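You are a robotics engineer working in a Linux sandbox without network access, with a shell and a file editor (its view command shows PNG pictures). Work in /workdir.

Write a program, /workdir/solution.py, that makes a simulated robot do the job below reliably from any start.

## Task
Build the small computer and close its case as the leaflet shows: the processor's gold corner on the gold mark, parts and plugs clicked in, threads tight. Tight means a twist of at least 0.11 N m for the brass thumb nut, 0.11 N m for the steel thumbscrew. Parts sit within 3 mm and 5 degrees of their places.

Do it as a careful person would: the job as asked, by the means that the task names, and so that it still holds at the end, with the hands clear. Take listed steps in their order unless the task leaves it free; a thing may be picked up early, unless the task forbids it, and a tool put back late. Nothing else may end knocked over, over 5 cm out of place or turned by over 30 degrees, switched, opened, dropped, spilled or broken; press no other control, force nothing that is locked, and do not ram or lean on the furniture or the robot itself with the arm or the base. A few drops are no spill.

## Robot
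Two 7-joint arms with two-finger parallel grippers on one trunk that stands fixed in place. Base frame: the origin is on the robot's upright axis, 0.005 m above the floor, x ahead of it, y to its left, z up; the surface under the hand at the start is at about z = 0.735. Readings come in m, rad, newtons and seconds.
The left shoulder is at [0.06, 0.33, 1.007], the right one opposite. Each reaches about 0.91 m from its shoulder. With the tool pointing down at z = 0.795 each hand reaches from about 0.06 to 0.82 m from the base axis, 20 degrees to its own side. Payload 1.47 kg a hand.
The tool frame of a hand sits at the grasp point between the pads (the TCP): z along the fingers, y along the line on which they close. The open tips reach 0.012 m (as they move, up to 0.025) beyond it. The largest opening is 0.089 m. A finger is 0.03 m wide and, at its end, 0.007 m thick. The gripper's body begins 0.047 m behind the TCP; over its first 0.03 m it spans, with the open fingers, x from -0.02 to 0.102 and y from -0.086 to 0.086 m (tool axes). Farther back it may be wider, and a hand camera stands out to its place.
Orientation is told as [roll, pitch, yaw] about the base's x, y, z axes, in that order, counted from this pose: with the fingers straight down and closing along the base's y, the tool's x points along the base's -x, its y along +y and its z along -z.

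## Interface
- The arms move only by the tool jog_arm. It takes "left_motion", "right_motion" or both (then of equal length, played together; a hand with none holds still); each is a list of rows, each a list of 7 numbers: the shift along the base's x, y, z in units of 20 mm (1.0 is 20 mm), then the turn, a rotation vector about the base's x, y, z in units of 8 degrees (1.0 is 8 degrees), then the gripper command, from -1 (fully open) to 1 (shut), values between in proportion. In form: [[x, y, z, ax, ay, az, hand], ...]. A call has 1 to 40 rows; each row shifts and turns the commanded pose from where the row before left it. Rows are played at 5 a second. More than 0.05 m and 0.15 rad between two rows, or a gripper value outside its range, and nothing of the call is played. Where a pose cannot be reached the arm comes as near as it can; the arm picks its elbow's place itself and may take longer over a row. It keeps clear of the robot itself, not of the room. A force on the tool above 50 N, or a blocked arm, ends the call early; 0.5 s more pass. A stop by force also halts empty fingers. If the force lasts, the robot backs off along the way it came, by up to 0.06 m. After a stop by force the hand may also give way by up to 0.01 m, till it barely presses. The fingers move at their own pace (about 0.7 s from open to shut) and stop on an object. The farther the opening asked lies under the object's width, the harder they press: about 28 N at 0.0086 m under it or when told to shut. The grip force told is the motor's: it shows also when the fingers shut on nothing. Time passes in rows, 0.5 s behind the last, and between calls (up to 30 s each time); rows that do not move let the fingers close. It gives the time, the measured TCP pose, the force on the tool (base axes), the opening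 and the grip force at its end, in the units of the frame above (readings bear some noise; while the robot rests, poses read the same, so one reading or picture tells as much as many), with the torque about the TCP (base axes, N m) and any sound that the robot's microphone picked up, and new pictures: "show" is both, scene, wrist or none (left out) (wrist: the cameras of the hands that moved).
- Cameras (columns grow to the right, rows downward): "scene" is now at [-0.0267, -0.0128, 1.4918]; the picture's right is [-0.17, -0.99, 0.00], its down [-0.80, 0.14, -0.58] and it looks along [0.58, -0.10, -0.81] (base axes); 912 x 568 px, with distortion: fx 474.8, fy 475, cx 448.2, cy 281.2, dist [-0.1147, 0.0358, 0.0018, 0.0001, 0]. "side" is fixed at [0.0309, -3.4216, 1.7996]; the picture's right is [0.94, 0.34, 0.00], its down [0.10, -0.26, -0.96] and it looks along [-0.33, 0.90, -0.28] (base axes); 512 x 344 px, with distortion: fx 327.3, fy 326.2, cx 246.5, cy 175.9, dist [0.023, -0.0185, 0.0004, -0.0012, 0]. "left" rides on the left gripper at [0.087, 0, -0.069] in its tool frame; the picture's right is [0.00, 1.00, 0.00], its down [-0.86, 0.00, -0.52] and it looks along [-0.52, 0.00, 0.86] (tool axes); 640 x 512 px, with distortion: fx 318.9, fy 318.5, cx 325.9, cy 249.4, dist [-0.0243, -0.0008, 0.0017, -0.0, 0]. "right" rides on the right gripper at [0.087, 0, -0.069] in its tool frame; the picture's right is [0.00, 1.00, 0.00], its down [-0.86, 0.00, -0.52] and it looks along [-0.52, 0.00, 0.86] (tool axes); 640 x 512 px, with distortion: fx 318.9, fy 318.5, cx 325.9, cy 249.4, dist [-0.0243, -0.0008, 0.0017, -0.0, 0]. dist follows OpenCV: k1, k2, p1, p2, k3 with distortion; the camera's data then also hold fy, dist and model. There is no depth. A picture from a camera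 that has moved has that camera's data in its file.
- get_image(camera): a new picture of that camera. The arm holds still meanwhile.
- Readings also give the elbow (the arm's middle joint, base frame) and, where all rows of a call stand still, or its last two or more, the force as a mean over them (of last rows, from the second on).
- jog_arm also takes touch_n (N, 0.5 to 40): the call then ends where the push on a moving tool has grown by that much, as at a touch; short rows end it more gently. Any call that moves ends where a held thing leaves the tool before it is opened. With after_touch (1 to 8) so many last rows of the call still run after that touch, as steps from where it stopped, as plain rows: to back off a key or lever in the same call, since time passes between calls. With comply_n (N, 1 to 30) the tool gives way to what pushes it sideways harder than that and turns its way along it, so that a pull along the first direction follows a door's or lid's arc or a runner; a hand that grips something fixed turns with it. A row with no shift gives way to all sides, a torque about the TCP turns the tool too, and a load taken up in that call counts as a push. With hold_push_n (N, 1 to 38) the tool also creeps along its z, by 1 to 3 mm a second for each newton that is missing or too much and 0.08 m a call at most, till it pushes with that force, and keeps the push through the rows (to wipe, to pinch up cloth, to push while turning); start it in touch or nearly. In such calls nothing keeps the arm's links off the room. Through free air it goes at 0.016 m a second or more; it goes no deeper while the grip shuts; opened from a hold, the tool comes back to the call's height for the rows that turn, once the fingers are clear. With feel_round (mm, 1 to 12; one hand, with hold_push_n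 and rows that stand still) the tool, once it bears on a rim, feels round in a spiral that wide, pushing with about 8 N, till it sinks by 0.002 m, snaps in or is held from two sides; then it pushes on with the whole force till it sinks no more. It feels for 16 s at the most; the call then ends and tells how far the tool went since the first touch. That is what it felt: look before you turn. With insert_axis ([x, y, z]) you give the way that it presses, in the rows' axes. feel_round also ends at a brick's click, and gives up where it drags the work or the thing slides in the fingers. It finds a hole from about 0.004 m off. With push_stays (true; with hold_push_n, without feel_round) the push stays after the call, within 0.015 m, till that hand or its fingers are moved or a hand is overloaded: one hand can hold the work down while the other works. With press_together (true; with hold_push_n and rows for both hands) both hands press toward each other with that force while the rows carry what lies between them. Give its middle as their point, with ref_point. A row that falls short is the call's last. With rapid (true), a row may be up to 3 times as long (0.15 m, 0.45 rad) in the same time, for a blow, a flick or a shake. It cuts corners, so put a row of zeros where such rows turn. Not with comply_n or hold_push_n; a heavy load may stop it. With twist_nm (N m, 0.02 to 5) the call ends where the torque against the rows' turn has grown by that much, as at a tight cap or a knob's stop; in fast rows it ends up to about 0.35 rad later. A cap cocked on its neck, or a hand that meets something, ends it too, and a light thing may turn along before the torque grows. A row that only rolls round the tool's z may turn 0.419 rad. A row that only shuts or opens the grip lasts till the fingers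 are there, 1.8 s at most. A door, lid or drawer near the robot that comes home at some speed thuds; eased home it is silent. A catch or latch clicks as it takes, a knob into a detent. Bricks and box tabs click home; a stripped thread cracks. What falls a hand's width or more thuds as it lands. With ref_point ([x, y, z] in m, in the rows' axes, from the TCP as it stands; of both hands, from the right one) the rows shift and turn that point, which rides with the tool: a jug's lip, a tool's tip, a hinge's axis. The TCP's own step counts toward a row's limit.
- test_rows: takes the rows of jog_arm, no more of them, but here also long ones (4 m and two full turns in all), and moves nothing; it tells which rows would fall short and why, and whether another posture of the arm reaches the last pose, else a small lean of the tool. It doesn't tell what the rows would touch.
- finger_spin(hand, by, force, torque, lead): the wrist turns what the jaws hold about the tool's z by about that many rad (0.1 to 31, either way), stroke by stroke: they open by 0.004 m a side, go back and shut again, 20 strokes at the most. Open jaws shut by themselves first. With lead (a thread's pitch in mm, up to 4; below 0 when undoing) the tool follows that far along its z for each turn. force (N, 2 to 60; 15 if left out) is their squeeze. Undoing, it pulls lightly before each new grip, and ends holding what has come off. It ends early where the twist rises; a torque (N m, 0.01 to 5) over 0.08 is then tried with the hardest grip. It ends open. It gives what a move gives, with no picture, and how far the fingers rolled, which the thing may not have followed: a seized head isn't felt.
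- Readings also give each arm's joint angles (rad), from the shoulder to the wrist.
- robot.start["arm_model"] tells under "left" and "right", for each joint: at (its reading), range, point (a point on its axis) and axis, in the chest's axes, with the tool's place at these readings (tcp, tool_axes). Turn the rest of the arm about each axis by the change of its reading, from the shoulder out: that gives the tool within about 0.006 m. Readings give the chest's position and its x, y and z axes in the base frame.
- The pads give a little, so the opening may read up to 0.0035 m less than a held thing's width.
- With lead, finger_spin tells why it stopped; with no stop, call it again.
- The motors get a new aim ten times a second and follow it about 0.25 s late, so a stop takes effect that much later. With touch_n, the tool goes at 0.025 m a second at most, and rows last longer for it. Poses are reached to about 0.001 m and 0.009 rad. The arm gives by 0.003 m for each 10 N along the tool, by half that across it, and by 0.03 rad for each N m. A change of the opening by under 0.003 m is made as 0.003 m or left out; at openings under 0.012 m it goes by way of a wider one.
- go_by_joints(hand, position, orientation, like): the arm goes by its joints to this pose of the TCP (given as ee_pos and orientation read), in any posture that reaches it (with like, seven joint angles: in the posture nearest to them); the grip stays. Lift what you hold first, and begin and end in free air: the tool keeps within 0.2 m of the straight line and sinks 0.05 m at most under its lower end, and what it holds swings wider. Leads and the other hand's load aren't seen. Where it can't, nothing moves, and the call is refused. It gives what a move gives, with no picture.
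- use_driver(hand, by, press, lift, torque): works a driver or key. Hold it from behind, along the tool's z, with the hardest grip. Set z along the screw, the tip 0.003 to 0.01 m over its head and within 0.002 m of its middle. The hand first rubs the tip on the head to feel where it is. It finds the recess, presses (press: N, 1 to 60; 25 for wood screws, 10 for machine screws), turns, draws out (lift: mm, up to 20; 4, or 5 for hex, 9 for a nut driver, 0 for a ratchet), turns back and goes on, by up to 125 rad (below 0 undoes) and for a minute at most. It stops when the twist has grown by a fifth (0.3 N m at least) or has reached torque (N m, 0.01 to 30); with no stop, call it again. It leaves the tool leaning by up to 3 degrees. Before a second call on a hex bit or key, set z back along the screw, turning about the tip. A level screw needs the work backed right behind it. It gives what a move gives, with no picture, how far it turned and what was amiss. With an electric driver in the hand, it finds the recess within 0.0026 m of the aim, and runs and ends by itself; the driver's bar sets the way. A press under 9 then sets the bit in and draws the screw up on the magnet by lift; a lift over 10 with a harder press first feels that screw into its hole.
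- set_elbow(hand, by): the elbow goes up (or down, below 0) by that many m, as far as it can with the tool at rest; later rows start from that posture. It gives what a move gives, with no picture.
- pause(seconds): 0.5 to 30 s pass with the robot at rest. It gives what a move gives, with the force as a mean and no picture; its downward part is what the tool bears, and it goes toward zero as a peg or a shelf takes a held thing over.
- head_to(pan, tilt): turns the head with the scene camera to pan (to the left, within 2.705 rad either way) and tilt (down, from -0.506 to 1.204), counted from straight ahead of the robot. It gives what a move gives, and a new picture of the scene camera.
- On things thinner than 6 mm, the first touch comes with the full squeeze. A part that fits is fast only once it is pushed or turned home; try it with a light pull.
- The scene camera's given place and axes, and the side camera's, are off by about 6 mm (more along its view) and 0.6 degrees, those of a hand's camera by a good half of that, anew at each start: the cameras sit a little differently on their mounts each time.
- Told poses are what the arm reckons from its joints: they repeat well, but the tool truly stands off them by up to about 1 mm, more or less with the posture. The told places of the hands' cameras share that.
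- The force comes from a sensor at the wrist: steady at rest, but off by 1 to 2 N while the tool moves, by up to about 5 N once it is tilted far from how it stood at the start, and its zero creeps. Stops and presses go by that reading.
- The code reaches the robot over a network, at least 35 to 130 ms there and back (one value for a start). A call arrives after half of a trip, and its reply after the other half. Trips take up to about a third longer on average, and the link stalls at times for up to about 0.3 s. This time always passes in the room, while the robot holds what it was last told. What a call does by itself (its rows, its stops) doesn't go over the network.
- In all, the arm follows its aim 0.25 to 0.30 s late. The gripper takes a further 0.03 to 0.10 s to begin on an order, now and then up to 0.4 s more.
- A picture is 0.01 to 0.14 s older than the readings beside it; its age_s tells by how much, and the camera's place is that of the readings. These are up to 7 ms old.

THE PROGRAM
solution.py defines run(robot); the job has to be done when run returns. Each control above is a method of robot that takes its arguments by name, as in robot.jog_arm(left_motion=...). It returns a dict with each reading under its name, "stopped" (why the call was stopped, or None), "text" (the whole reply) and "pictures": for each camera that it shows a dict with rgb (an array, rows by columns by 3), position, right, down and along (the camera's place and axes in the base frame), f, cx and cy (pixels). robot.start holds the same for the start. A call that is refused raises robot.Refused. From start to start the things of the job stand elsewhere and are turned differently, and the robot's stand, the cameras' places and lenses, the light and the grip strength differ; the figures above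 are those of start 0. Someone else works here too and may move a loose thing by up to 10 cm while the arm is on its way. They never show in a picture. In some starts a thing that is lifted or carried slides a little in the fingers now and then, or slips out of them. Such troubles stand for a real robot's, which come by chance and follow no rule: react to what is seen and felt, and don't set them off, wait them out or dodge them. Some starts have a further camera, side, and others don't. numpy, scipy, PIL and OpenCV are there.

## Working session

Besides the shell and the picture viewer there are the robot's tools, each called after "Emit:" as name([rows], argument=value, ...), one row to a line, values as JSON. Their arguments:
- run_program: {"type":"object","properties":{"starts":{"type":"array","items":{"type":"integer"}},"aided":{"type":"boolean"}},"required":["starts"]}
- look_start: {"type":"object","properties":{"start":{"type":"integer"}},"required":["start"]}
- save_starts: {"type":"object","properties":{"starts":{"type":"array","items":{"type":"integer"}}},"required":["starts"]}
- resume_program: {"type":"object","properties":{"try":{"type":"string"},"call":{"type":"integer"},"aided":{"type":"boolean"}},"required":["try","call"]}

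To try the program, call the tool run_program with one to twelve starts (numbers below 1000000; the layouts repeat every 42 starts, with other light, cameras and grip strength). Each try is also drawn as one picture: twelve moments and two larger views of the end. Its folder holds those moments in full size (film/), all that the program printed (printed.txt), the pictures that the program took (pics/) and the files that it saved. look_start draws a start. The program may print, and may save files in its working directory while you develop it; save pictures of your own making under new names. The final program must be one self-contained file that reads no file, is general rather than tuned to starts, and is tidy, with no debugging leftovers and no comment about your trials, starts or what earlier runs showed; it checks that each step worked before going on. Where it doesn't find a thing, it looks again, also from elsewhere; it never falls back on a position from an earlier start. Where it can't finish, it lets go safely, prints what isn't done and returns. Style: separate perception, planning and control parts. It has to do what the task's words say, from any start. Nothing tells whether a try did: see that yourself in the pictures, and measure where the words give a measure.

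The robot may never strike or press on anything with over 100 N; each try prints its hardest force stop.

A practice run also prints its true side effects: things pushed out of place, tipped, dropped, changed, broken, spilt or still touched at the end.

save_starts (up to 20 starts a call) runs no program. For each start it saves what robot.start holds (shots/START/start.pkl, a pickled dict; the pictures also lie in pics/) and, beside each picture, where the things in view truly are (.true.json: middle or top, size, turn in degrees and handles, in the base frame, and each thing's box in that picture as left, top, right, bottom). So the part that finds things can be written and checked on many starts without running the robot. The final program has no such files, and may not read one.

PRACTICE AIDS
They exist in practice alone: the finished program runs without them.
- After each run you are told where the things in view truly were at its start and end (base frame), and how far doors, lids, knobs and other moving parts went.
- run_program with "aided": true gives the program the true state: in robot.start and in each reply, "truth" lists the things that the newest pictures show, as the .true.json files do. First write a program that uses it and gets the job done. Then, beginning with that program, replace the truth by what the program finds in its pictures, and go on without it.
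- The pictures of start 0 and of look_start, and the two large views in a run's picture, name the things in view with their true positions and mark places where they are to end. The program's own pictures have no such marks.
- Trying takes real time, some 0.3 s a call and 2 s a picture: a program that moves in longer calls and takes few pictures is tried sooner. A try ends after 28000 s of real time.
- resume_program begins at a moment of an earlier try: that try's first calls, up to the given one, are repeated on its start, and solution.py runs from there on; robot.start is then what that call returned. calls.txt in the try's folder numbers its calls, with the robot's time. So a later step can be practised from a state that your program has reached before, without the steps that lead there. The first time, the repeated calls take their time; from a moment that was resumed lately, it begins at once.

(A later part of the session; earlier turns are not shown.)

```bash
cd /workdir; cat src/n_grasps.py
```

```text
APPROACH = 0.055
HOVER = 0.008
HAND_OVER_COST, SET_ASIDE_COST = 3.0, 11.0
CRAMPED_COST, DESPERATE_COST = 9.0, 15.0
STROKE = 1.6  # rad of one turning stroke on a thread
HOOD_LIFT, HOOD_TURNING_PLACE = 0.14, (0.56, -0.33)
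GIVING_SLACK, TAKING_SLACK = 0.012, 0.018
EASY_REACH = 0.85  # from a shoulder
DRAG_GRIPS = (top_pinch(0 * Z, X, 0) + top_pinch(0 * Z, Y, 0)  # on a top at the origin, to be dragged along x
              + [grip for lean in (33, 43) for grip in pinch(-5 * bearing(0, 90 + lean), -bearing(0, lean), X, 0, lean / 60)])


@dataclass(eq=False)
class Stance:
    """How a hand stands to a part, and the opening that leaves its fingers room there."""
    hand: "Hand"
    grip: Grip
    twin: np.ndarray
    opening: float
    cost: float
    later: list = ()

    def tool(self, part_pose, back=0.0):
        return part_pose @ self.twin @ self.grip.backed(back)


def cheapest(stances):
    return min((stance for stance in stances if np.isfinite(stance.cost)), key=lambda stance: stance.cost, default=None)


def backward(T, distance):
    return T @ shift(z=-distance)


def upward(T, distance):
    return shift(z=1.3 * distance) @ T


def finger_room(poses, width, scenery):
    """The opening for a grip that passes through some tool poses, and a cost that grows as the room shrinks."""
    scenery = scenery[np.linalg.norm(scenery.centre - poses[0][:3, 3], axis=1) < scenery.radius + 0.3]

    def free(opening, nudge=np.eye(4)):
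        return all(gripper_shape(min(opening, WIDEST)).at(nudge @ T).clearance(scenery, 0.002) > 0.2 * MM for T in poses)

    slacks = list(itertools.takewhile(lambda slack: free(width + slack), np.array((0, 3, 5, 8, 12, 18, 26)) * MM))
    if len(slacks) < 2:
        return WIDEST, np.inf
    sideways = unit(np.cross(poses[0][:3, 1], Z))
    blocked = sum(not free(width + slacks[-1] / 2, shift(*sideways * step * MM)) for step in (-4, -1.5, 1.5, 4))
    return min(width + min(slacks[-1], MM + 0.65 * slacks[-1]), WIDEST), 0.15 * (7 - len(slacks)) ** 2 + 0.5 * blocked ** 2


def waists(part):
    """Places where a part as it lies has two opposite faces side by side: the middle, the way across and the width."""
    shape, up, found = part.shape[part.shape.hard], part.T[2, :3], {}
    for i in np.argsort(-np.prod(shape.half, 1))[:3]:
        R, half, centre = shape.R[i], shape.half[i], shape.centre[i]
        closings = list(R.T)
        if shape.round[i]:
            level = unit(np.cross(R[:, 2], up + 0.01 * R[:, 0]))
            closings[:2] = axis_rotations(R[:, 2], np.array((0, -12, 12, -24, 24, -60, 60, 90)) * DEG) @ level
        top, along = centre + up * (0.999 - shape[[i]].cast(centre + up, -up[None])[0]), R[:, half.argmax()] * half.max()
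        places = [centre, top] + [centre + share * along for share in (-0.7, 0.7) if half.max() > 0.012]
        for closing, place in itertools.product((way for way in closings if abs(way @ up) < 0.55), places):
            (near, _, facing_near), (far, _, facing_far) = (shape.cast(place + side * closing, -side * closing[None]) for side in (1, -1))
            if min(facing_near[0] @ closing, -facing_far[0] @ closing) > 0.98 and 2 - near[0] - far[0] < WIDEST - 0.01:
                middle = place + closing * (far - near) / 2
                found[tuple(np.r_[middle * 400, np.abs(closing) * 20, closing @ up * 20].round())] = middle, closing, 2 - near[0] - far[0]
    return found.values()


def loose_grips(part, scenery):
    """Grips from above that have room on a part as it lies, with the deepest bite for each way of standing to it."""
    up = part.T[2, :3]
    scenery = scenery[np.linalg.norm(scenery.centre - part.T[:3, 3], axis=1) < scenery.radius + 0.25].at(inverse(part.T))
    leans = [0] + [side * lean for lean in (0.25, 0.45, 0.65, 0.85) for side in (-1, 1)]
    for (middle, closing, width), lean, aside in itertools.product(waists(part), leans, (0, -12, 12)):
        along = unit(closing * (closing @ up) - up + lean * np.cross(closing, up))
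        lever = np.linalg.norm(np.cross(middle - part.middle, up))
        for bite in (14, 8, 4, 2.5, 1.5):
            tips = middle / MM + bite * along + aside * np.cross(closing, along)
            grips = [grip for grip in pinch(tips, along, closing, round(width / MM, 1), 3 / min(bite, 15 - abs(aside)) + 30 * lever + abs(lean))
                     if all(gripper_shape(grip.width + slack).at(grip.T).clearance(scenery, 0.002) > 0.2 * MM for slack in (3 * MM, 0))]
            if grips and gripper_shape(grips[0].width + 1.5 * MM).at(grips[0].T).clearance(part.shape, 0.002) > 0.5 * MM:
                yield from grips
                break


@functools.lru_cache(200)
def second_grips(part, grip):
    """The grips that have room on a part beside a first one: each with its twin, its opening and a cost for little room."""
    def swept(width, slack):
        opened = gripper_shape(min(width + slack, WIDEST))
        return Shape.join([gripper_shape(width), opened, opened.at(shift(z=-0.025))])

    holding, found = swept(grip.width, GIVING_SLACK).at(grip.T), []
    for new in (*part.grips, *part.spare_grips):
        taking = swept(new.width, TAKING_SLACK).at(new.T)
        for twin in (twin for twin in part.twins if (twin @ new.T)[:3, 2] @ grip.T[:3, 2] < 0.3):
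            room = taking.at(twin).clearance(holding, 0.005)
            if room > -0.5 * MM:
                found.append((new, twin, min(new.width + TAKING_SLACK, WIDEST), 4 * max(0, 1.5 - room / MM) - 50 * room))
    return found


class Planner:
    """Chooses grips, viewpoints and routes for the hands as they stand in the scene."""

    def __init__(self, scene, hands):
        self.scene, self.hands = scene, hands
        self.failures = []  # the hands and tool poses at which a step went wrong
        self.graze = 0.0    # by how much the fingers may overlap the scenery, once they have found no room
        self.parked = {hand: Reach(hand.kinematics, scene.obstacles()).posture([self.parking(hand)])[0] for hand in hands}

    @staticmethod
    def parking(hand):
        return facing(-Z, X, (0.4, 0.34 if hand.side == "left" else -0.43, 1.13))

    def partner(self, hand):
        return self.hands[hand is self.hands[0]]

    def blame(self, hand, T):
        """A cost that makes a hand stand otherwise where a step has gone wrong before."""
        return sum(1 + (gap(T, tool)[1] < 0.1) for other, tool in self.failures if other is hand and gap(T, tool)[0] < 0.12)

    def reach(self, hand, partner_joints=None, without=None, hands_meet=False, load=None):
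        partner = self.partner(hand)
        places, radii = Reach(partner.kinematics, None, load=partner.load).balls(partner.joints if partner_joints is None else partner_joints)
        count = len(partner.kinematics.ball_radii if hands_meet else radii)
        return Reach(hand.kinematics, self.scene.obstacles(hand.part, without), (places[:, :count], radii[:count]), load or hand.load)

    def route(self, hand, poses):
        """Postures that lead to above the first pose, in a posture that suits them all; None if there are none."""
        reach = self.reach(hand, hands_meet=bool(self.partner(hand).part))
        joints, cost = reach.posture([reach.above(poses[0]), *poses], hand.joints)
        return self.reach(hand).route(hand.joints, joints, hand.trail) if np.isfinite(cost) else None

    def is_free(self, part):
        """Whether a part can be swung about with the arm."""
        return part.meeting is None and part is not self.scene.hood and not part.engaged

    def carrying(self, part, start, end):
        """The poses through which a plug or the hood is carried straight; none for parts that swing with the arm."""
        if part.meeting is not None:
            return [shift(*self.scene.case.T[:3, :3] @ part.detour * MM) @ halfway(start, end), end]
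        if part is not self.scene.hood:
            return []
        height, yaw = self.scene.level + HOOD_LIFT, wrap(yaw_of(end) - yaw_of(start))
        turning = [flat_pose(*HOOD_TURNING_PLACE, height, yaw_of(start) + angle) for angle in np.linspace(0, yaw, 6)]
        nearer = shift(*self.scene.case.T[:3, 0] * min(0, 0.62 - start[0, 3])) @ start
        return [shift(z=0.04) @ start] + [shift(z=height - T[2, 3]) @ T for T in (nearer, *turning, end)] + [end]

    def stances(self, part, part_pose, hand, grip, way_out, carried=(), twins=None):
        """A stance for each twin of a part at a pose; `way_out` gives the tool's pose before or after."""
        scenery = self.scene.finger_obstacles(part, self.graze)
        load = None if grip in part.presses else part.bounds.at(inverse(grip.T))
        reach = self.reach(hand, self.parked[self.partner(hand)], part, load=load)
        for twin in twins or part.twins:
            T, *later = (pose @ twin @ grip.T for pose in (part_pose, *carried))
            if T[2, 2] < -0.3:
                opening, cost = finger_room([T, way_out(T, 0.02), way_out(T, APPROACH), *later], grip.width, scenery)
                if np.isfinite(cost):
                    cost += reach.posture([reach.above(way_out(T, APPROACH)), T, *later])[1]
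                    yield Stance(hand, grip, twin, opening, cost + self.blame(hand, T) + 0.1 * grip.cost, later)

    def seating(self, part, hand, grip):
        """The best stance for setting a part into its seat with a grip."""
        if part.pitch and (grip.T[2, 2] > -0.87 or abs(grip.T[2, 1]) > 0.1):
            return None
        seat = self.scene.case.T @ shift(z=part.drop) @ part.seat
        further = [seat @ turn(-Z * STROKE * share) for share in (0.5, 1) if part.pitch]
        if part.meeting is not None and not hand.part:
            further = self.carrying(part, seat, self.scene.case.T @ part.meeting)
        return cheapest(self.stances(part, seat, hand, grip, upward, further))

    def pressing(self, part):
        """The best stance for pressing on the top of a part that rests in its seat."""
        return cheapest(stance for hand, grip in itertools.product(self.hands, part.presses)
                        for stance in self.stances(part, self.scene.case.T @ part.seat, hand, grip, upward))

    def can_lay(self, hand, T):
        """Whether the hand can bring its part to a pose from above."""
        return bool(cheapest(self.stances(hand.part, shift(z=0.002) @ T, hand, hand.grip, upward, twins=hand.part.twins[:1])))

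    def free_place(self, hand):
        """A pose at which the held part touches the bench in a free place, or None. It is turned otherwise after each failure."""
        part, scene = hand.part, self.scene
        spots = apply(scene.case.T, [(x, y, 0.02) for x in np.arange(-0.17, 0.16, 0.03) for y in np.arange(-0.5, 0.52, 0.03)])
        room = scene.obstacles(part, scene.bench).distance(spots) - part.size
        attitude = hand.aim if hand.aim[2, 2] < -0.7 else facing(-Z, X)
        for spot in spots[np.argsort(0.05 * np.linalg.norm(spots - hand.aim[:3, 3], axis=1) - np.minimum(room, 0.06))[:40]]:
            for way in turns(4):
                lying = pose((turn(Z * len(self.failures)) @ way @ attitude)[:3, :3], spot) @ inverse(hand.grip.T)
                lowest = Shape.join([part.shape, gripper_shape(hand.grip.width).at(hand.grip.T)]).at(lying).corners()[:, 2].min()
                lying = shift(z=scene.level - lowest) @ lying
                if self.can_lay(hand, lying):
                    return lying
        return None

    def takings(self, part, giver, grip, costs):
        """The stances in which the other hand can take a part from a grip, with the costs from there on."""
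        taker = self.partner(giver)
        if part.meeting is not None and giver.side == "left":
            return []
        return [Stance(taker, new, twin, opening, HAND_OVER_COST + new.cost + costs[taker, new] + cost)
                for new, twin, opening, cost in second_grips(part, grip) if np.isfinite(costs[taker, new])]

    def costs_to_seat(self, part):
        """For each hand and grip, the cost of getting the part seated from there, by hand-overs if need be."""
        costs = {}
        for hand, grip in itertools.product(self.hands, (*part.grips, *part.spare_grips)):
            seating = self.seating(part, hand, grip) if grip in part.grips else None
            costs[hand, grip] = seating.cost if seating else np.inf
        for _ in range(2 if part.spare_grips else 0):
            costs = {key: min([cost, *(stance.cost for stance in self.takings(part, *key, costs))]) for key, cost in costs.items()}
        return costs

    def picking(self, part, costs):
        """The stance in which to pick a part up: with its own grips if they have room, else with any that has."""
        def rated(hand, grip, onward, twins):
            for stance in self.stances(part, part.T, hand, grip, backward, carried, twins):
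                stance.cost += grip.cost + onward + 3 * abs(stance.tool(part.T)[2, 1])
                yield stance

        carried = self.carrying(part, part.T, self.scene.case.T @ (part.seat if part.meeting is None else part.meeting))
        twins = CELL_TURNS if part.shape is CELL and not part.home else part.twins
        best = cheapest(stance for key, cost in costs.items() if np.isfinite(cost) for stance in rated(*key, cost, twins))
        if part is self.scene.hood or best and best.cost < (SET_ASIDE_COST + 2 if carried else CRAMPED_COST - 1):
            return best
        scenery = self.scene.finger_obstacles(part, self.graze)
        grips = sorted(loose_grips(part, scenery), key=lambda grip: grip.cost + finger_room([part.T @ grip.T], grip.width, scenery)[1])
        loose = (stance for grip in grips for hand in self.hands for stance in rated(hand, grip, 1, part.twins[:1]) if np.isfinite(stance.cost))
        for count, stance in enumerate(itertools.islice(loose, 720 // len(part.twins))):
            if not best or stance.cost < best.cost:
                ways = [self.seating(part, stance.hand, stance.grip), *self.takings(part, stance.hand, stance.grip, costs)]
                stance.cost += min([SET_ASIDE_COST - 1, *(way.cost for way in ways if way)])
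                best = cheapest([stance, best or stance])
            if count > 60 and best.cost < CRAMPED_COST:
                break
        return best

    def dragging(self, part):
        """The stance for dragging a part by its top, a little way to where it has more room."""
        scene, placed = self.scene, part.placed
        scenery, points = scene.scenery(part, scene.bench), placed.inner_points(100)[0]
        length = max(part.T[:3, :3].T * part.bounds.half.T * (1, 1, 0), key=np.linalg.norm)
        overlap = min(0, placed.clearance(scenery)) - 2.5 * MM

        def is_open(step):
            return (scene.bench.placed.distance(np.r_[(part.centre + 2 * step)[:2], scene.level]) < MM
                    and all(placed.at(shift(*share * step)).clearance(scenery) > overlap for share in (0.25, 0.5, 0.75, 1)))

        def gain(step):
            stretch = min(np.linalg.norm(part.centre + step - hand.kinematics.shoulder) for hand in self.hands)
            return np.minimum(scenery.distance(points + step + 0.012 * Z), 0.04).mean() - 0.5 * max(0, stretch - EASY_REACH)

        steps = sorted((distance * way[:3, :3] @ unit(length) for distance in (0.045, 0.02) for way in turns(16)), key=gain, reverse=True)
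        places = [part.centre + share * length for share in (0, -0.5, 0.5)]
        tops = [place + Z * (1 - min(2, *placed.cast(place + Z, -Z[None])[0])) for place in places]
        for step, top in itertools.product(filter(is_open, steps), (top for top in tops if top[2] > scene.level)):
            frame = inverse(part.T) @ facing(Z, step, top)
            grips = [Grip(frame @ grip.T, 0, 10 * grip.cost) for grip in DRAG_GRIPS]
            stance = cheapest(stance for hand, grip in itertools.product(self.hands, grips)
                              for stance in self.stances(part, part.T, hand, grip, backward, [shift(*step) @ part.T], part.twins[:1]))
            if stance:
                return stance
        return None

    def picking_cost(self, part, hood_pose):
        """What it would cost to pick a part up and seat it if the hood stood at that pose."""
        hood = self.scene.hood
        hood.T, actual = hood_pose, hood.T
        stance, hood.T = self.picking(part, self.costs_to_seat(part)), actual
        return stance.cost if stance else np.inf

    def hood_removal(self, part):
        """The stance for taking the hood to a free place right of the case, away from a part."""
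        hood, scenery = self.scene.hood, self.scene.scenery(self.scene.hood, self.scene.bench)
        places = [self.scene.case.T @ flat_pose(x, y, 0, yaw * DEG)
                  for x, y, yaw in itertools.product((0, 0.05, -0.05, 0.1, 0.16), (-0.43, -0.47, -0.39, -0.32), (-90, 90))]
        free = [shift(z=0.012) @ T for T in places if HOOD_BULK.at(T).clearance(scenery) > 0.015]
        free.sort(key=lambda T: -min(HOOD_BULK.at(T).distance(part.centre), 0.1))
        return cheapest(stance for T in free[:8] for grip in hood.grips
                        for stance in self.stances(hood, hood.T, self.hands[1], grip, backward, self.carrying(hood, hood.T, T)))

    def way_up(self, hand):
        """The pose above a hand at which it is clear of everything: drawn toward the shoulder if it is out of reach."""
        reach, inward = self.reach(hand), unit((hand.kinematics.shoulder - hand.aim[:3, 3]) * (1, 1, 0))
        poses = (reach.above(shift(*inward * distance) @ hand.aim) for distance in (0, 0.015, 0.03, 0.06))
        return next((T for T in poses if len(hand.kinematics.postures(T))), hand.aim)

    def meeting_poses(self, giver, taken, reach):
        """Poses in free air at which the held part could pass to a second tool pose in its frame, each with a cost."""
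        given = giver.grip.T
        spread = facing(unit(given[:3, 2] - taken[:3, 2]), given[:3, 2] + taken[:3, 2] + 0.01 * given[:3, 0], giver.part.middle)
        toward_taker = facing(-Y if giver.side == "left" else Y, -Z) @ inverse(spread)
        rolls = (0, -35, 35) if given[:3, 2] @ taken[:3, 2] > -0.9 else (0, -90, 90, 180)
        for (y, cost), yaw, roll in itertools.product(((0.2, 0), (0.08, 0.3)), (0, -35, 35), rolls):
            T = shift(*apply(self.scene.case.T, (-0.05, y, 0.06))) @ turn(Z * yaw * DEG) @ turn(Y * roll * DEG) @ toward_taker
            T = max((reach.above(T @ tool) @ inverse(tool) for tool in (given, taken)), key=lambda raised: raised[2, 3])
            yield T, cost + 4 * (T[2, 3] - self.scene.level)

    def meeting(self, giver, taking):
        """The pose at which a part is best handed over, and its cost."""
        part, taken, case = giver.part, taking.tool(np.eye(4)), self.scene.case.T
        alone, best = Reach(giver.kinematics, self.scene.obstacles(part), load=giver.load), (None, np.inf)
        for T, surcharge in self.meeting_poses(giver, taken, alone) if part.meeting is None else [(case @ part.meeting, 0)]:
            joints, cost = alone.posture([T @ giver.grip.T, backward(T @ giver.grip.T, APPROACH)], giver.joints)
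            cost += surcharge + self.blame(giver, T @ giver.grip.T) + self.blame(taking.hand, T @ taken)
            if cost < best[1]:
                beside, before = self.reach(taking.hand, joints, part, hands_meet=True), backward(T @ taken, 2 * APPROACH)
                way = [beside.above(before), before, *(later @ taken for later in (T, *self.carrying(part, T, case @ part.seat)))]
                best = min(best, (T, cost + beside.posture(way)[1]), key=lambda option: option[1])
        return best

    def route_to_see(self, hand, target, sights):
        """A route to the first of some sights of a target (direction, distance, camera sides) that the hand can get to."""
        partner = self.partner(hand)
        raised = Reach(partner.kinematics, self.scene.obstacles()).posture([shift(z=0.04) @ partner.aim], partner.joints, 20)[0]
        reach = self.reach(hand, None if raised is None else np.array([partner.joints, raised]))
        for direction, distance, sides in sights:
            poses = [T for T in (tool_to_see(target, direction, distance, side) for side in sides) if reach.hand_room(T) > 0.022]
            joints, cost, T = min(((*reach.posture([T], hand.joints, backhand=0), T) for T in poses), key=lambda option: option[1], default=(0, np.inf, 0))
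            if cost < 1.3 and reach.room(joints).min() > 0.018:
                route = reach.route(hand.joints, joints, hand.trail, roundabout=False)
                if route:
                    return route
        return []

    def route_to_watch(self, holder):
        """A route to where the other hand's camera best tells where a held part is."""
        part, hand = holder.part, self.partner(holder)
        foot = part.T @ shift(z=part.depth / 2)
        scenery = Shape.join([self.scene.scenery(part), gripper_shape(holder.width).at(holder.T)])
        target, nearest = apply(part.T, part.middle * (1, 1, 0.5)), 0.19 + part.size

        def information(camera):
            edges = Edges(View.imagined(camera), part.placed, scenery, 3 + 30 * part.size)
            J = edges.jacobian(foot) * np.repeat((MM, DEG), 3) * edges.weight[:, None]
            return J.T @ J

        def doubt(direction):
            variances = np.diag(np.linalg.inv(known + information(facing(-direction, Z, target + direction * nearest))))
            crossing = max(0, (unit(holder.kinematics.shoulder - target) - unit(hand.kinematics.shoulder - target)) @ direction)
            return variances @ (1, 1, 0.3, 0.1, 0.1, 0) * (1 + 6 * crossing)

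        known = information(holder.T @ CAMERA_ON_TOOL) + np.eye(6)
        directions = [bearing(azimuth, tilt) for azimuth in range(0, 360, 30) for tilt in (40, 58)]
        sights = [(value * (nearest + further) ** 2, direction, nearest + further)
                  for direction, value in zip(directions, map(doubt, directions)) for further in (0, 0.04, 0.09)]
        return self.route_to_see(hand, target, [(direction, distance, [side * unit(np.cross(Z, direction)) - Z for side in (0, -1, 1, -9, 9)])
                                                for _, direction, distance in sorted(sights, key=lambda sight: sight[0])])
```

```bash
cd /workdir; cat src/e_detect.py src/c2_parts.py
```

```text
def likeness(rgb, colour):
    """How well pixels agree with a colour (0 to 1), allowing for shade and a colour cast."""
    apart = np.log((np.asarray(rgb, np.float32) + 15) / (np.asarray(colour, np.float32) + 15))
    shade = apart @ LUMA
    leeway = (0.04 + 0.4 * np.var(np.log(np.add(colour, 15)), -1)).astype(np.float32)
    return np.exp(-((apart * apart) @ LUMA - shade * shade) / leeway - ((shade + 0.15) / 0.75) ** 2)


def kinship(rgb, shape):
    """How much more pixels look like a shape than like the bench."""
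    return np.max([likeness(rgb, colour) for colour in np.unique(shape.colour[shape.hard], axis=0)], 0) - likeness(rgb, BENCH_BLUE)


def colour_agreement(placed, views, scenery):
    """How well the pictures show a placed shape's colours where it should be in sight."""
    points, solids = placed.inner_points(80)
    agreement = [np.zeros(1)]
    for view in views:
        index, pixels = Shape.join([placed, scenery, view.blinds]).cast(view.eye, unit(points - view.eye))[1], view.project(points)
        seen = view.shows(pixels) & (index >= 0) & (index < len(placed))
        if seen.any():
            agreement.append(likeness(view.sample(pixels[None, seen])[0], placed.colour[index[seen]]))
    return np.concatenate(agreement).mean()


def clearest_views(views, placed, scenery, count=4):
    """The views that show the most of a placed shape."""
    corners = placed.bounds().corners()
    points = 0.6 * corners + 0.4 * corners.mean(0)

    def worth(view):
        depth = np.linalg.norm(points - view.eye, axis=1)
        free = Shape.join([scenery, view.blinds]).cast(view.eye, unit(points - view.eye))[0] > depth - 0.01
        return np.mean(free * view.shows(view.project(points))) ** 2 / (depth.mean() + 0.1)

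    ranked = sorted(((worth(view), i) for i, view in enumerate(views)), reverse=True)
    return [views[i] for value, i in ranked[:count] if value > 0]


def silhouette(view, placed):
    """The pixels that a placed shape covers, with a narrow margin."""
    covered = np.zeros(view.rgb.shape[:2], np.uint8)
    for corners in placed.corners().reshape(-1, 8, 3):
        if np.mean(apply(inverse(view.T), corners)[:, 2]) > 0.012:
            cv2.fillConvexPoly(covered, cv2.convexHull(view.project(corners).astype(np.int32)), 1)
    return cv2.dilate(covered, None) > 0


def edge_tensor(rgb):
    """For each pixel: the strength of the edge there (0 to 1), and the doubled direction across it."""
    logs = np.log(rgb.astype(np.float32) + 15)
    dx, dy = (cv2.Sobel(logs, cv2.CV_32F, *order, scale=1 / 8) for order in ((1, 0), (0, 1)))
    xx, yy, xy = (cv2.GaussianBlur(product @ LUMA, (0, 0), 0.6) for product in (dx * dx, dy * dy, dx * dy))
    return np.array([xx + yy, xx - yy, 2 * xy]) / (xx + yy + 0.06 ** 2)


def colour_spots(shape, radius, grid, views, hiding, count):
    """The points of an even, level grid at which a round patch with edges and a shape's colours stands out most from the bench."""
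    sums = np.zeros((3, *grid.shape[:2]))
    for view in views:
        pixels = view.project(grid).astype(np.float32)
        seen = cv2.remap(np.uint8(~silhouette(view, Shape.join([view.blinds, hiding]))), pixels, None, cv2.INTER_NEAREST) > 0
        rgb, edges = (cv2.remap(image, pixels, None, cv2.INTER_LINEAR)[seen] for image in (view.rgb, edge_tensor(view.rgb)[0]))
        sums[:, seen] += unit(view.eye - grid[seen])[:, 2] ** 8 * [np.ones_like(edges), kinship(rgb, shape) + 0.7 * edges, edges]
    cells = radius / np.linalg.norm(grid[0, 1] - grid[0, 0])
    seen, value, edges = sums / (sums[0] + 1e-6) * (sums[0] > 1e-4)
    around = ndimage.uniform_filter(value, int(6 * cells)) / (ndimage.uniform_filter(seen, int(6 * cells)) + 1e-6)
    score = np.prod([ndimage.gaussian_filter(sign, 0.6 * cells, mode="constant") for sign in ((value - around) * seen, edges)], 0)
    is_peak = (score == ndimage.maximum_filter(score, int(3 * cells))) & (score > 0.01)
    log("  spots", [((p[:2] * 1e3).astype(int).tolist(), round(s, 2)) for s, p in sorted(zip(score[is_peak], grid[is_peak]), key=lambda a: -a[0])[:count]])  #DEV
    return grid[is_peak][np.argsort(-score[is_peak])[:count]]


def edge_field(rgb, shape, blur):
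    """For each pixel: the doubled direction across the edge there, and the way toward a shape's colours."""
    directions = np.dstack([*edge_tensor(rgb)[1:], *np.gradient(4 * kinship(rgb, shape))[::-1]]).astype(np.float32)
    return cv2.GaussianBlur(directions, (0, 0), blur) - cv2.GaussianBlur(directions, (0, 0), 4 * blur)


def sweep(shape, guess, reach, leeway, views, scenery, trace=None):
    """The best score and pose among all level shifts (up to reach) and turns (up to leeway degrees) of a shape."""
    placed = shape.at(guess)
    middle, radius = placed.bounds().centre[0], np.linalg.norm(placed.bounds().half[0, :2])
    chosen = clearest_views(views, placed, scenery, 4 if radius > 0.1 else 2)
    pixel = min((np.linalg.norm(view.eye - middle) / view.K[0, 0] for view in chosen), default=MM)
    step = max(1.5 * pixel, reach / 25, min(radius / 15, 0.003))
    ticks = np.linspace(-reach, reach, 1 + 2 * int(np.ceil(reach / step)))
    offsets, placed = np.array([(x, y, 0) for x in ticks for y in ticks]), placed[placed.radius > radius / 25]
    fields, best = [], (0.0, guess)
    for view in chosen:
        around = np.maximum(view.project(middle + Shape.CORNERS * (placed.bounds().radius[0] + reach + 5 * step)), 0).astype(int)
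        window = np.s_[around[:, 1].min():around[:, 1].max() + 9, around[:, 0].min():around[:, 0].max() + 9]
        fields.append(np.zeros((*view.rgb.shape[:2], 4), np.float32))
        fields[-1][window] = edge_field(view.rgb[window], shape, 0.4 * step / pixel)
    for heading in np.arange(15 - leeway, leeway, 30) * DEG:
        turned = shift(*middle) @ turn(Z * heading) @ shift(*-middle)
        edges = [Edges(view, placed.at(turned), scenery, 2 + 0.15 * radius / pixel) for view in chosen]
        edges = [(e, field) for e, field in zip(edges, fields) if len(e.points)]
        count = int(np.ceil(30 * DEG * radius / step / 1.2))
        for angle in ((np.arange(count) + 0.5) / count - 0.5) * 30 * DEG:
            further, score = shift(*middle) @ turn(Z * angle) @ shift(*-middle), np.zeros(len(offsets))
            for e, field in edges:
                pixels = e.view.project(offsets[:, None] + apply(further, e.points)).astype(np.float32)
                across = np.arctan2(e.normal[:, 1], e.normal[:, 0]) - angle
                expected = np.c_[e.weight * np.cos(2 * across), e.weight * np.sin(2 * across),
                                 e.inward * np.cos(across), e.inward * np.sin(across)].astype(np.float32)
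                score += cv2.remap(field, pixels, None, cv2.INTER_LINEAR).reshape(len(offsets), -1) @ expected.ravel()
            score /= 20 + sum(e.weight.sum() for e, _ in edges)
            T = further @ turned @ guess
            if trace:
                score *= 1 + trace.presence(T, offsets[:, None])
            if score.max() > best[0]:
                best = score.max(), shift(*offsets[score.argmax()]) @ T
    return sweep(shape, best[1], 0.025, 15, views, scenery) if reach > 0.08 else best


def fan_likeness(T, view, scenery):
    """How well a view shows the fan's four struts and its seven twisted blades where a pose has them."""
    eye = apply(inverse(T), view.eye) / MM - 30 * Z
    side = np.sign(eye[0])
    angle, radius = np.meshgrid(np.linspace(0, 2 * np.pi, 112, endpoint=False), np.arange(14.5, 27, 1.5))
    face = np.dstack([np.full_like(angle, 12.5 * side), radius * np.cos(angle), radius * np.sin(angle)])
    points = apply(T, (face + 30 * Z) * MM)
    solid = Shape.join([FAN.at(T), scenery, view.blinds]).cast(view.eye, unit(points - view.eye).reshape(-1, 3))[1].reshape(angle.shape)
    seen = (solid > 0) & (solid < len(FAN)) & view.shows(view.project(points))
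    x, y, z = (eye + np.multiply.outer((np.linspace(-9, 7.5, 12) - eye[0]) / (12.5 * side - eye[0]), face - eye)).transpose(3, 1, 2, 0)
    out = np.hypot(y, z) - 20
    clear = seen & (out.min(2) > -7) & (np.abs(face[..., 1:]).min(2) > 3.5)
    if clear.sum() < 50:
        return 0.0
    red, _, blue = np.log(view.sample(view.project(points)) + 15).transpose(2, 0, 1)
    struts = np.mean(((red - ndimage.uniform_filter1d(red, 16, axis=1, mode="wrap") - 0.3) * seen)[:, ::28]) * side
    swirl = np.unwrap(np.arctan2(z, y)) / DEG - 1.4 - (2.37 - 0.059 * out + 0.024 * x) * x + (1.11 + 0.168 * out) * out
    on_blade = np.any((np.diff(swirl // (360 / 7)) != 0) & (out[..., 1:] < 7.2), 2)[clear]
    tint = (blue - red)[clear] - (blue - red)[clear].mean()
    return unit(eye)[0] ** 2 * (struts + on_blade @ np.tanh(tint / (tint.std() + 0.01)) / seen.size)


def surface_colours(shape, T, places, view, scenery):
    """The logarithms of the colours at some places (mm) on a shape, weighted by nearness; zeros unless the view shows them all."""
    points = apply(T, np.array(places) * MM)
    depth, pixels = np.linalg.norm(points - view.eye, axis=1), view.project(points)
    free = Shape.join([shape.at(T), scenery, view.blinds]).cast(view.eye, unit(points - view.eye))[0] > depth - 0.002
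    return np.log(view.sample(pixels[None])[0] + 15) / depth.mean() if np.all(free & view.shows(pixels)) else 0 * points


def gold_likeness(T, view, scenery):
    """How much yellower than the rest of the processor's lid a view is where a pose has its gold corner."""
    red, green, blue = surface_colours(PROCESSOR, T, [(-16, 16, 4.8), (-13, 16, 4.8), (-16, 13, 4.8), (0, 15, 4.8)], view, scenery).T
    yellow = (red + green) / 2 - blue
    return max(0, yellow[:3].mean() - yellow[3] - 0.4)


def edge_likeness(shape, T, view, scenery):
    """How many more of a shape's edges than by chance a view shows where a pose has them."""
    fit = fit_shape(shape, T, freedom(T, 0.5, 0.5), [view], scenery, 3, 0)
    return fit.count * (fit.support - 0.28)


def contact_likeness(T, view, scenery):
    """How well a view shows a memory module's strip of contacts, and the dark notch in it, where a pose has them."""
    red = surface_colours(MEMORY, T, [(x, 0, 2.2) for x in (6.5, 7.7, 8.9, -6.5, -7.7, -8.9)], view, scenery)[:, 0]
    return red[3:].min() - red[:3].min() + 0.1 * edge_likeness(MEMORY, T, view, scenery)


@dataclass
class Markings:
    """The ways round that a part's outline does not tell apart, how a view is scored for each, and what a missing click counts."""
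    ways: list
    likeness: Callable
    doubt: float = 0.0


MARKINGS = {FAN: Markings(FAN_TURNS, fan_likeness, 0.2), PROCESSOR: Markings(turns(4), gold_likeness),
            MEMORY: Markings([face @ side for face in turns(2, X, 21) for side in turns(2)], contact_likeness, 5),
            HEAT_SINK: Markings([face @ side for face in turns(2, X, 9.85) for side in turns(4)[:2]],
                                functools.partial(edge_likeness, HEAT_SINK))}
@dataclass(eq=False)
class Grip:
    """A pose of the tool in a part's frame, the part's width between the pads, and the side that the tool slants in from."""
    T: np.ndarray
    width: float
    cost: float = 0.0
    slant: tuple = (0, 0, 0)

    def backed(self, distance):
        return shift(*distance * unit(self.slant - self.T[:3, 2])) @ self.T


@dataclass(eq=False)
class Thing:
    name: str
    shape: Shape
    tilts: tuple = ((0, 0),)     # for each face that it can lie on: the degrees by which it is tipped about x, then y
    twins: tuple = (np.eye(4),)  # the turns that leave it looking the same
    T: np.ndarray = None

    def __post_init__(self):
        self.bounds = self.shape.bounds()
        hard = HOOD_BULK if self.shape is HOOD else self.shape[self.shape.hard]
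        self.bulk = hard if len(hard) < 5 else self.bounds
        self.middle, self.size = self.bounds.centre[0], self.bounds.radius[0]
        self.rests = [self.tipped(*tilt) for tilt in self.tilts]
        self.misses = []  # the poses at which the fingers did not get hold of it

    @property
    def placed(self):
        return self.shape.at(self.T)

    @property
    def centre(self):
        return apply(self.T, self.middle)

    def tipped(self, about_x, about_y):
        """The pose in which it touches a level, with its middle over the origin."""
        T = turn(Y * about_y * DEG) @ turn(X * about_x * DEG) @ shift(*-self.middle)
        return shift(z=-self.shape.at(T).corners()[:, 2].min()) @ T

    def slant(self, T, poses):
        """By how much a pose is tipped against the nearest of some others."""
        return np.arccos(min(1, np.max(np.array(poses)[:, 2, :3] @ np.array(self.twins)[:, :3, :3] @ T[2, :3])))

    def leanings(self):
        """A spread of the poses that it can take only by leaning on something."""
        poses = list(self.rests)
        for T in itertools.starmap(self.tipped, itertools.product(range(0, 180, 10), range(0, 360, 10))):
            if self.slant(T, poses) > 26 * DEG:
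                poses.append(T)
        return poses[len(self.rests):]


@dataclass(eq=False)
class Part(Thing):
    seat: np.ndarray = None      # where it belongs, in the case's frame
    depth: float = 0.0           # how far above its seat it meets the rim
    standoff: float = 0.0        # how far in front of its seat it is brought down, to keep off the rear wall
    drop: float = 0.0            # how far above its seat the fingers may have to let it go
    rest: float = 0.0            # how far above its seat it rests until it is clicked in or screwed down
    most: float = 42             # the hardest push that is tried for its click, in newtons
    pitch: float = 0.0           # of its thread, in mm
    grips: tuple = ()            # grips that can seat it
    spare_grips: tuple = ()      # grips that can only lift it
    presses: tuple = ()          # ways of setting the finger tips on its top
    home: tuple = None           # the name of the thing that holds it, and its pose there
    origin: tuple = None         # the home that it was taken from, and may have slipped back into
    berth: np.ndarray = None     # for a plug on its lead: where it can lie, in the case's frame
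    meeting: np.ndarray = None   # for a plug: where it changes hands, in the case's frame
    detour: tuple = None         # for a plug: by how many mm its way bends, to clear the case and keep the lead slack
    astray: bool = False         # whether it has left the place where it was last seen
    evidence: tuple = 0          # how much speaks for each of the ways round that only its markings tell apart
    engaged: bool = False        # whether it was found to be on its thread already
    attempts: int = 0
    seated: bool = False

    @property
    def clicks(self):
        return self.rest > 0 and not self.pitch


def pinch(tips, along, closing, width, cost=0.0, slant=(0, 0, 0)):
    """The two grips, one for each side of the camera, that put the finger tips at a point (mm)."""
    tcp = np.array(tips) * MM - along * tip_reach(width * MM)
    return [Grip(facing(along, side * np.cross(closing, along), tcp), width * MM, cost, slant) for side in (1, -1)]


def top_pinch(tips, closing, width, slant=(0, 0, 0)):
    """Grips from straight above, and leaning ones that let the arm reach further."""
    ways = [(-Z, 0)] + [(unit(side * np.cross(closing, Z) - Z), 0.4) for side in (-0.4, 0.4)]
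    return [grip for along, cost in ways for grip in pinch(tips + (8 + 3 * cost) * Z + 8 * along, along, closing, width, cost, slant)]


def turns(count, axis=Z, height=0):
    return [shift_mm(z=height) @ turn(axis * 2 * np.pi * k / count) @ shift_mm(z=-height) for k in range(count)]


def plug(name, shape, socket, berth, meeting, detour, **ways_to_hold):
    """A plug that lies on the power supply; the places are in mm."""
    berth = shift_mm(*berth) @ turn(X * -90 * DEG)
    return Part(name, shape, ((90, 0), (-90, 0)), seat=shift_mm(*socket, 17.3), depth=9.4 * MM, rest=3.7 * MM,
                home=("case", berth), berth=berth, meeting=shift_mm(*meeting) @ turn(X * -55 * DEG), detour=detour, **ways_to_hold)


FAN_TURNS = [face @ side for face in turns(2) for side in turns(4, X, 30)]
CELL_TURNS = [face @ side for face in turns(2) for side in turns(12, X, 10)]


def parts_in_order():
    """The parts in the order of the leaflet."""
    upright, overturned, on_sides = (0, 0), (180, 0), ((90, 0), (-90, 0))
    processor = Part("processor", PROCESSOR, (upright, overturned), seat=shift_mm(-2.8, 54, 21.7), depth=3.2 * MM, drop=4 * MM,
                     grips=pinch((0, 0, 1.1), -Z, Y, 38) + pinch((0, 0, 1.1), -Z, X, 38) + pinch((11, 0, 6.2), -bearing(180, 20), Y, 38, 3)
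                     + [grip for z in (2, 3.5) for azimuth in (45, 135) for grip in pinch((0, 0, z), -Z, bearing(azimuth), 55.5, z)],
                     home=("tray", shift_mm(z=16)))
    cooler = Part("cooler", COOLER, (upright, overturned, (90, 0)), seat=shift_mm(-3, 53.8, 27), depth=12.2 * MM, twins=turns(2),
                  grips=top_pinch(24 * Z, Y, 58) + pinch((0, 0, 24), -Z, X, 58, 0.3))
    nuts = [Part(f"{name} thumb nut", NUT, ((0, 82.7), overturned), seat=shift_mm(x, y, 29.7), depth=10.9 * MM, rest=5 * MM, pitch=0.7,
                 twins=turns(12), grips=pinch((0, 0, 39.5), -Z, Y, 18) + pinch((6.5, 0, 43), -bearing(180, 15), Y, 18, 1),
                 spare_grips=pinch((3, 0, 18), X, Y, 8) + pinch((2.5, 0, 2), bearing(0, 97.3), Y, 8, 0.3) + pinch((5, 0, 52), X, Y, 18, 0.3))
            for name, (x, y) in zip(("rear", "front"), STUD_PLACES)]
    cell = Part("clock cell", CELL, ((0, 90),), seat=shift_mm(-86, 77, 15.5), depth=8.2 * MM, rest=3.5 * MM, most=27, twins=turns(2),
                grips=pinch((0, 0, 11.5), -Z, X, 3.2) + pinch((0, 0, 15), -Z, X, 3.2, 1),
                spare_grips=pinch((1.6, 0, -2), X, Y, 20, 1), home=("tray", shift_mm(0, -57, 4)))
    sink = Part("heat sink", HEAT_SINK, (upright, overturned, (90, 0), (0, 90)), seat=shift_mm(-60, 130, 17), depth=3.3 * MM, rest=1.5 * MM,
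                twins=turns(2), presses=pinch((0, 0, 19.7), -Z, X, 0),
                grips=[grip for aside in (0, 12) for way in (Y, X) for grip in pinch(8 * Z + aside * np.cross(way, Z), -Z, way, 32, aside / 6)])
    memory = [Part(f"{name} memory module", MEMORY, (*on_sides, overturned), seat=shift_mm(-2.9, y + 0.25, 15.3), depth=18.2 * MM, rest=3.7 * MM,
                   grips=top_pinch(19 * Z, Y, 6.8), presses=pinch((0, 0, 34), -Z, X, 0) + pinch((0, 0, 34), -Z, Y, 0),
                   home=("card holder", shift_mm(0, place, 4.5)), evidence=(30, 0, 0, 0))
              for name, y, place in (("left", 2, 25), ("right", -22, 63))]
    cards = [Part(name, shape, ((90, -8.7), (-90, -0.7), (0, 90)), seat=shift_mm(62, y, 16), depth=8.3 * MM, rest=1.5 * MM,
                  grips=[grip for x, z, lean in ((-2, 48, 0), (0, 49, 14), (2, 50, 25))
                         for grip in pinch((x, 0, z), -bearing(180, lean), Y, 1.6, lean / 10)],
                  spare_grips=pinch((-30, 0, 30), X, Y, 1.6, 0.5), standoff=10 * MM,
                  presses=pinch((-2, 0, 64.3), -Z, X, 0), home=("card holder", shift_mm(0, place, 4.5)))
             for name, shape, y, place in (("sound card", SOUND_CARD, 111, -60), ("network card", NETWORK_CARD, 151, -14))]
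    fan = Part("case fan", FAN, ((0, -90), upright), seat=shift_mm(99.7, 28, 50), depth=24 * MM, rest=1.5 * MM, standoff=8 * MM,
               grips=[grip for x, z, lean in ((-13, 45, 5), (-11, 43, 17), (-9, 42, 30))
                      for grip in pinch((x, 0, z), -bearing(180, lean), Y, 60, lean / 60)],
               spare_grips=[Grip(way @ grip.T, grip.width) for way in FAN_TURNS for grip in pinch((-2, 0, 24), -X, Y, 60)],
               presses=pinch((-4, 0, 60), -Z, Y, 0) + pinch((-3, 0, 61), -bearing(180, 10), X, 0))
    plugs = [plug("data plug", DATA_PLUG, (-60, -50), (6.5, -159, 49.3), (-54, -115, 67), (12, 0, 1),
                  grips=top_pinch((-10, 0, 19), Y, 8.3, -0.7 * X),
                  spare_grips=pinch((0, 2.2, 0), Y, X, 15.7) + pinch((0, -0.8, 2), Y, X, 15.7, 4)),
             plug("power plug", POWER_PLUG, (22.2, -48.6), (57, -159, 50.7), (20, -115, 62), (2, 0, 7),
                  grips=top_pinch((-4, 0, 14.5), Y, 10.6, -0.7 * X)[:2] + top_pinch((-4, 0, 17), Y, 10.6, -0.7 * X)[2:],
                  spare_grips=pinch((31, 3.3, 14.6), Y, Z, 29.3) + pinch((33, 1.8, 14.6), unit(Y + 0.14 * X), Z, 29.3, 2.5))]
    disks = [Part(f"{name} disk", DISK, ((0, 90),), seat=shift_mm(x, y, 11.8), depth=36.2 * MM, rest=1.5 * MM, twins=turns(2),
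                  grips=top_pinch(78 * Z, X, 7), presses=pinch((0, 0, 100), -Z, Y, 0), home=("disk holder", shift_mm(place, 0, 5)))
             for name, (x, y), place in zip(("rear", "middle", "front"), BAY_PLACES, (-40, 0, 40))]
    hood = Part("hood", HOOD, seat=shift_mm(2, 2, 5), depth=118 * MM, grips=top_pinch((-10, 0, 128), X, 17.4))
    screws = [Part(f"{name} thumbscrew", SCREW, ((0, 90), (0, 59), overturned), seat=shift_mm(x, y, 115), depth=8.3 * MM, rest=3.9 * MM,
                   pitch=0.8, twins=turns(12),
                   grips=[grip for x, z, lean, cost in ((0, 13.5, 0, 0), (0, 17.3, 0, 0.2), (0, 18.5, 0, 0.8), (6.5, 18, 26, 1), (6.5, 20.5, 26, 1.5))
                          for grip in pinch((x, 0, z), -bearing(180, lean), Y, 18, cost)],
                   spare_grips=pinch((6, 0, 0.3), X, Y, 18) + pinch((4, 0, 26), X, Y, 18) + pinch((0, 0, 7), Z, Y, 3.5)
                   + pinch((4, 0, -8.7), X, Y, 3.5) + pinch((10, 0, 20), bearing(0, 121), Y, 18))
              for name, (x, y) in zip(("left", "right"), SCREW_PLACES)]
    return [processor, cooler, *nuts, cell, sink, *memory, *cards, fan, *plugs, *disks, hood, *screws]
```

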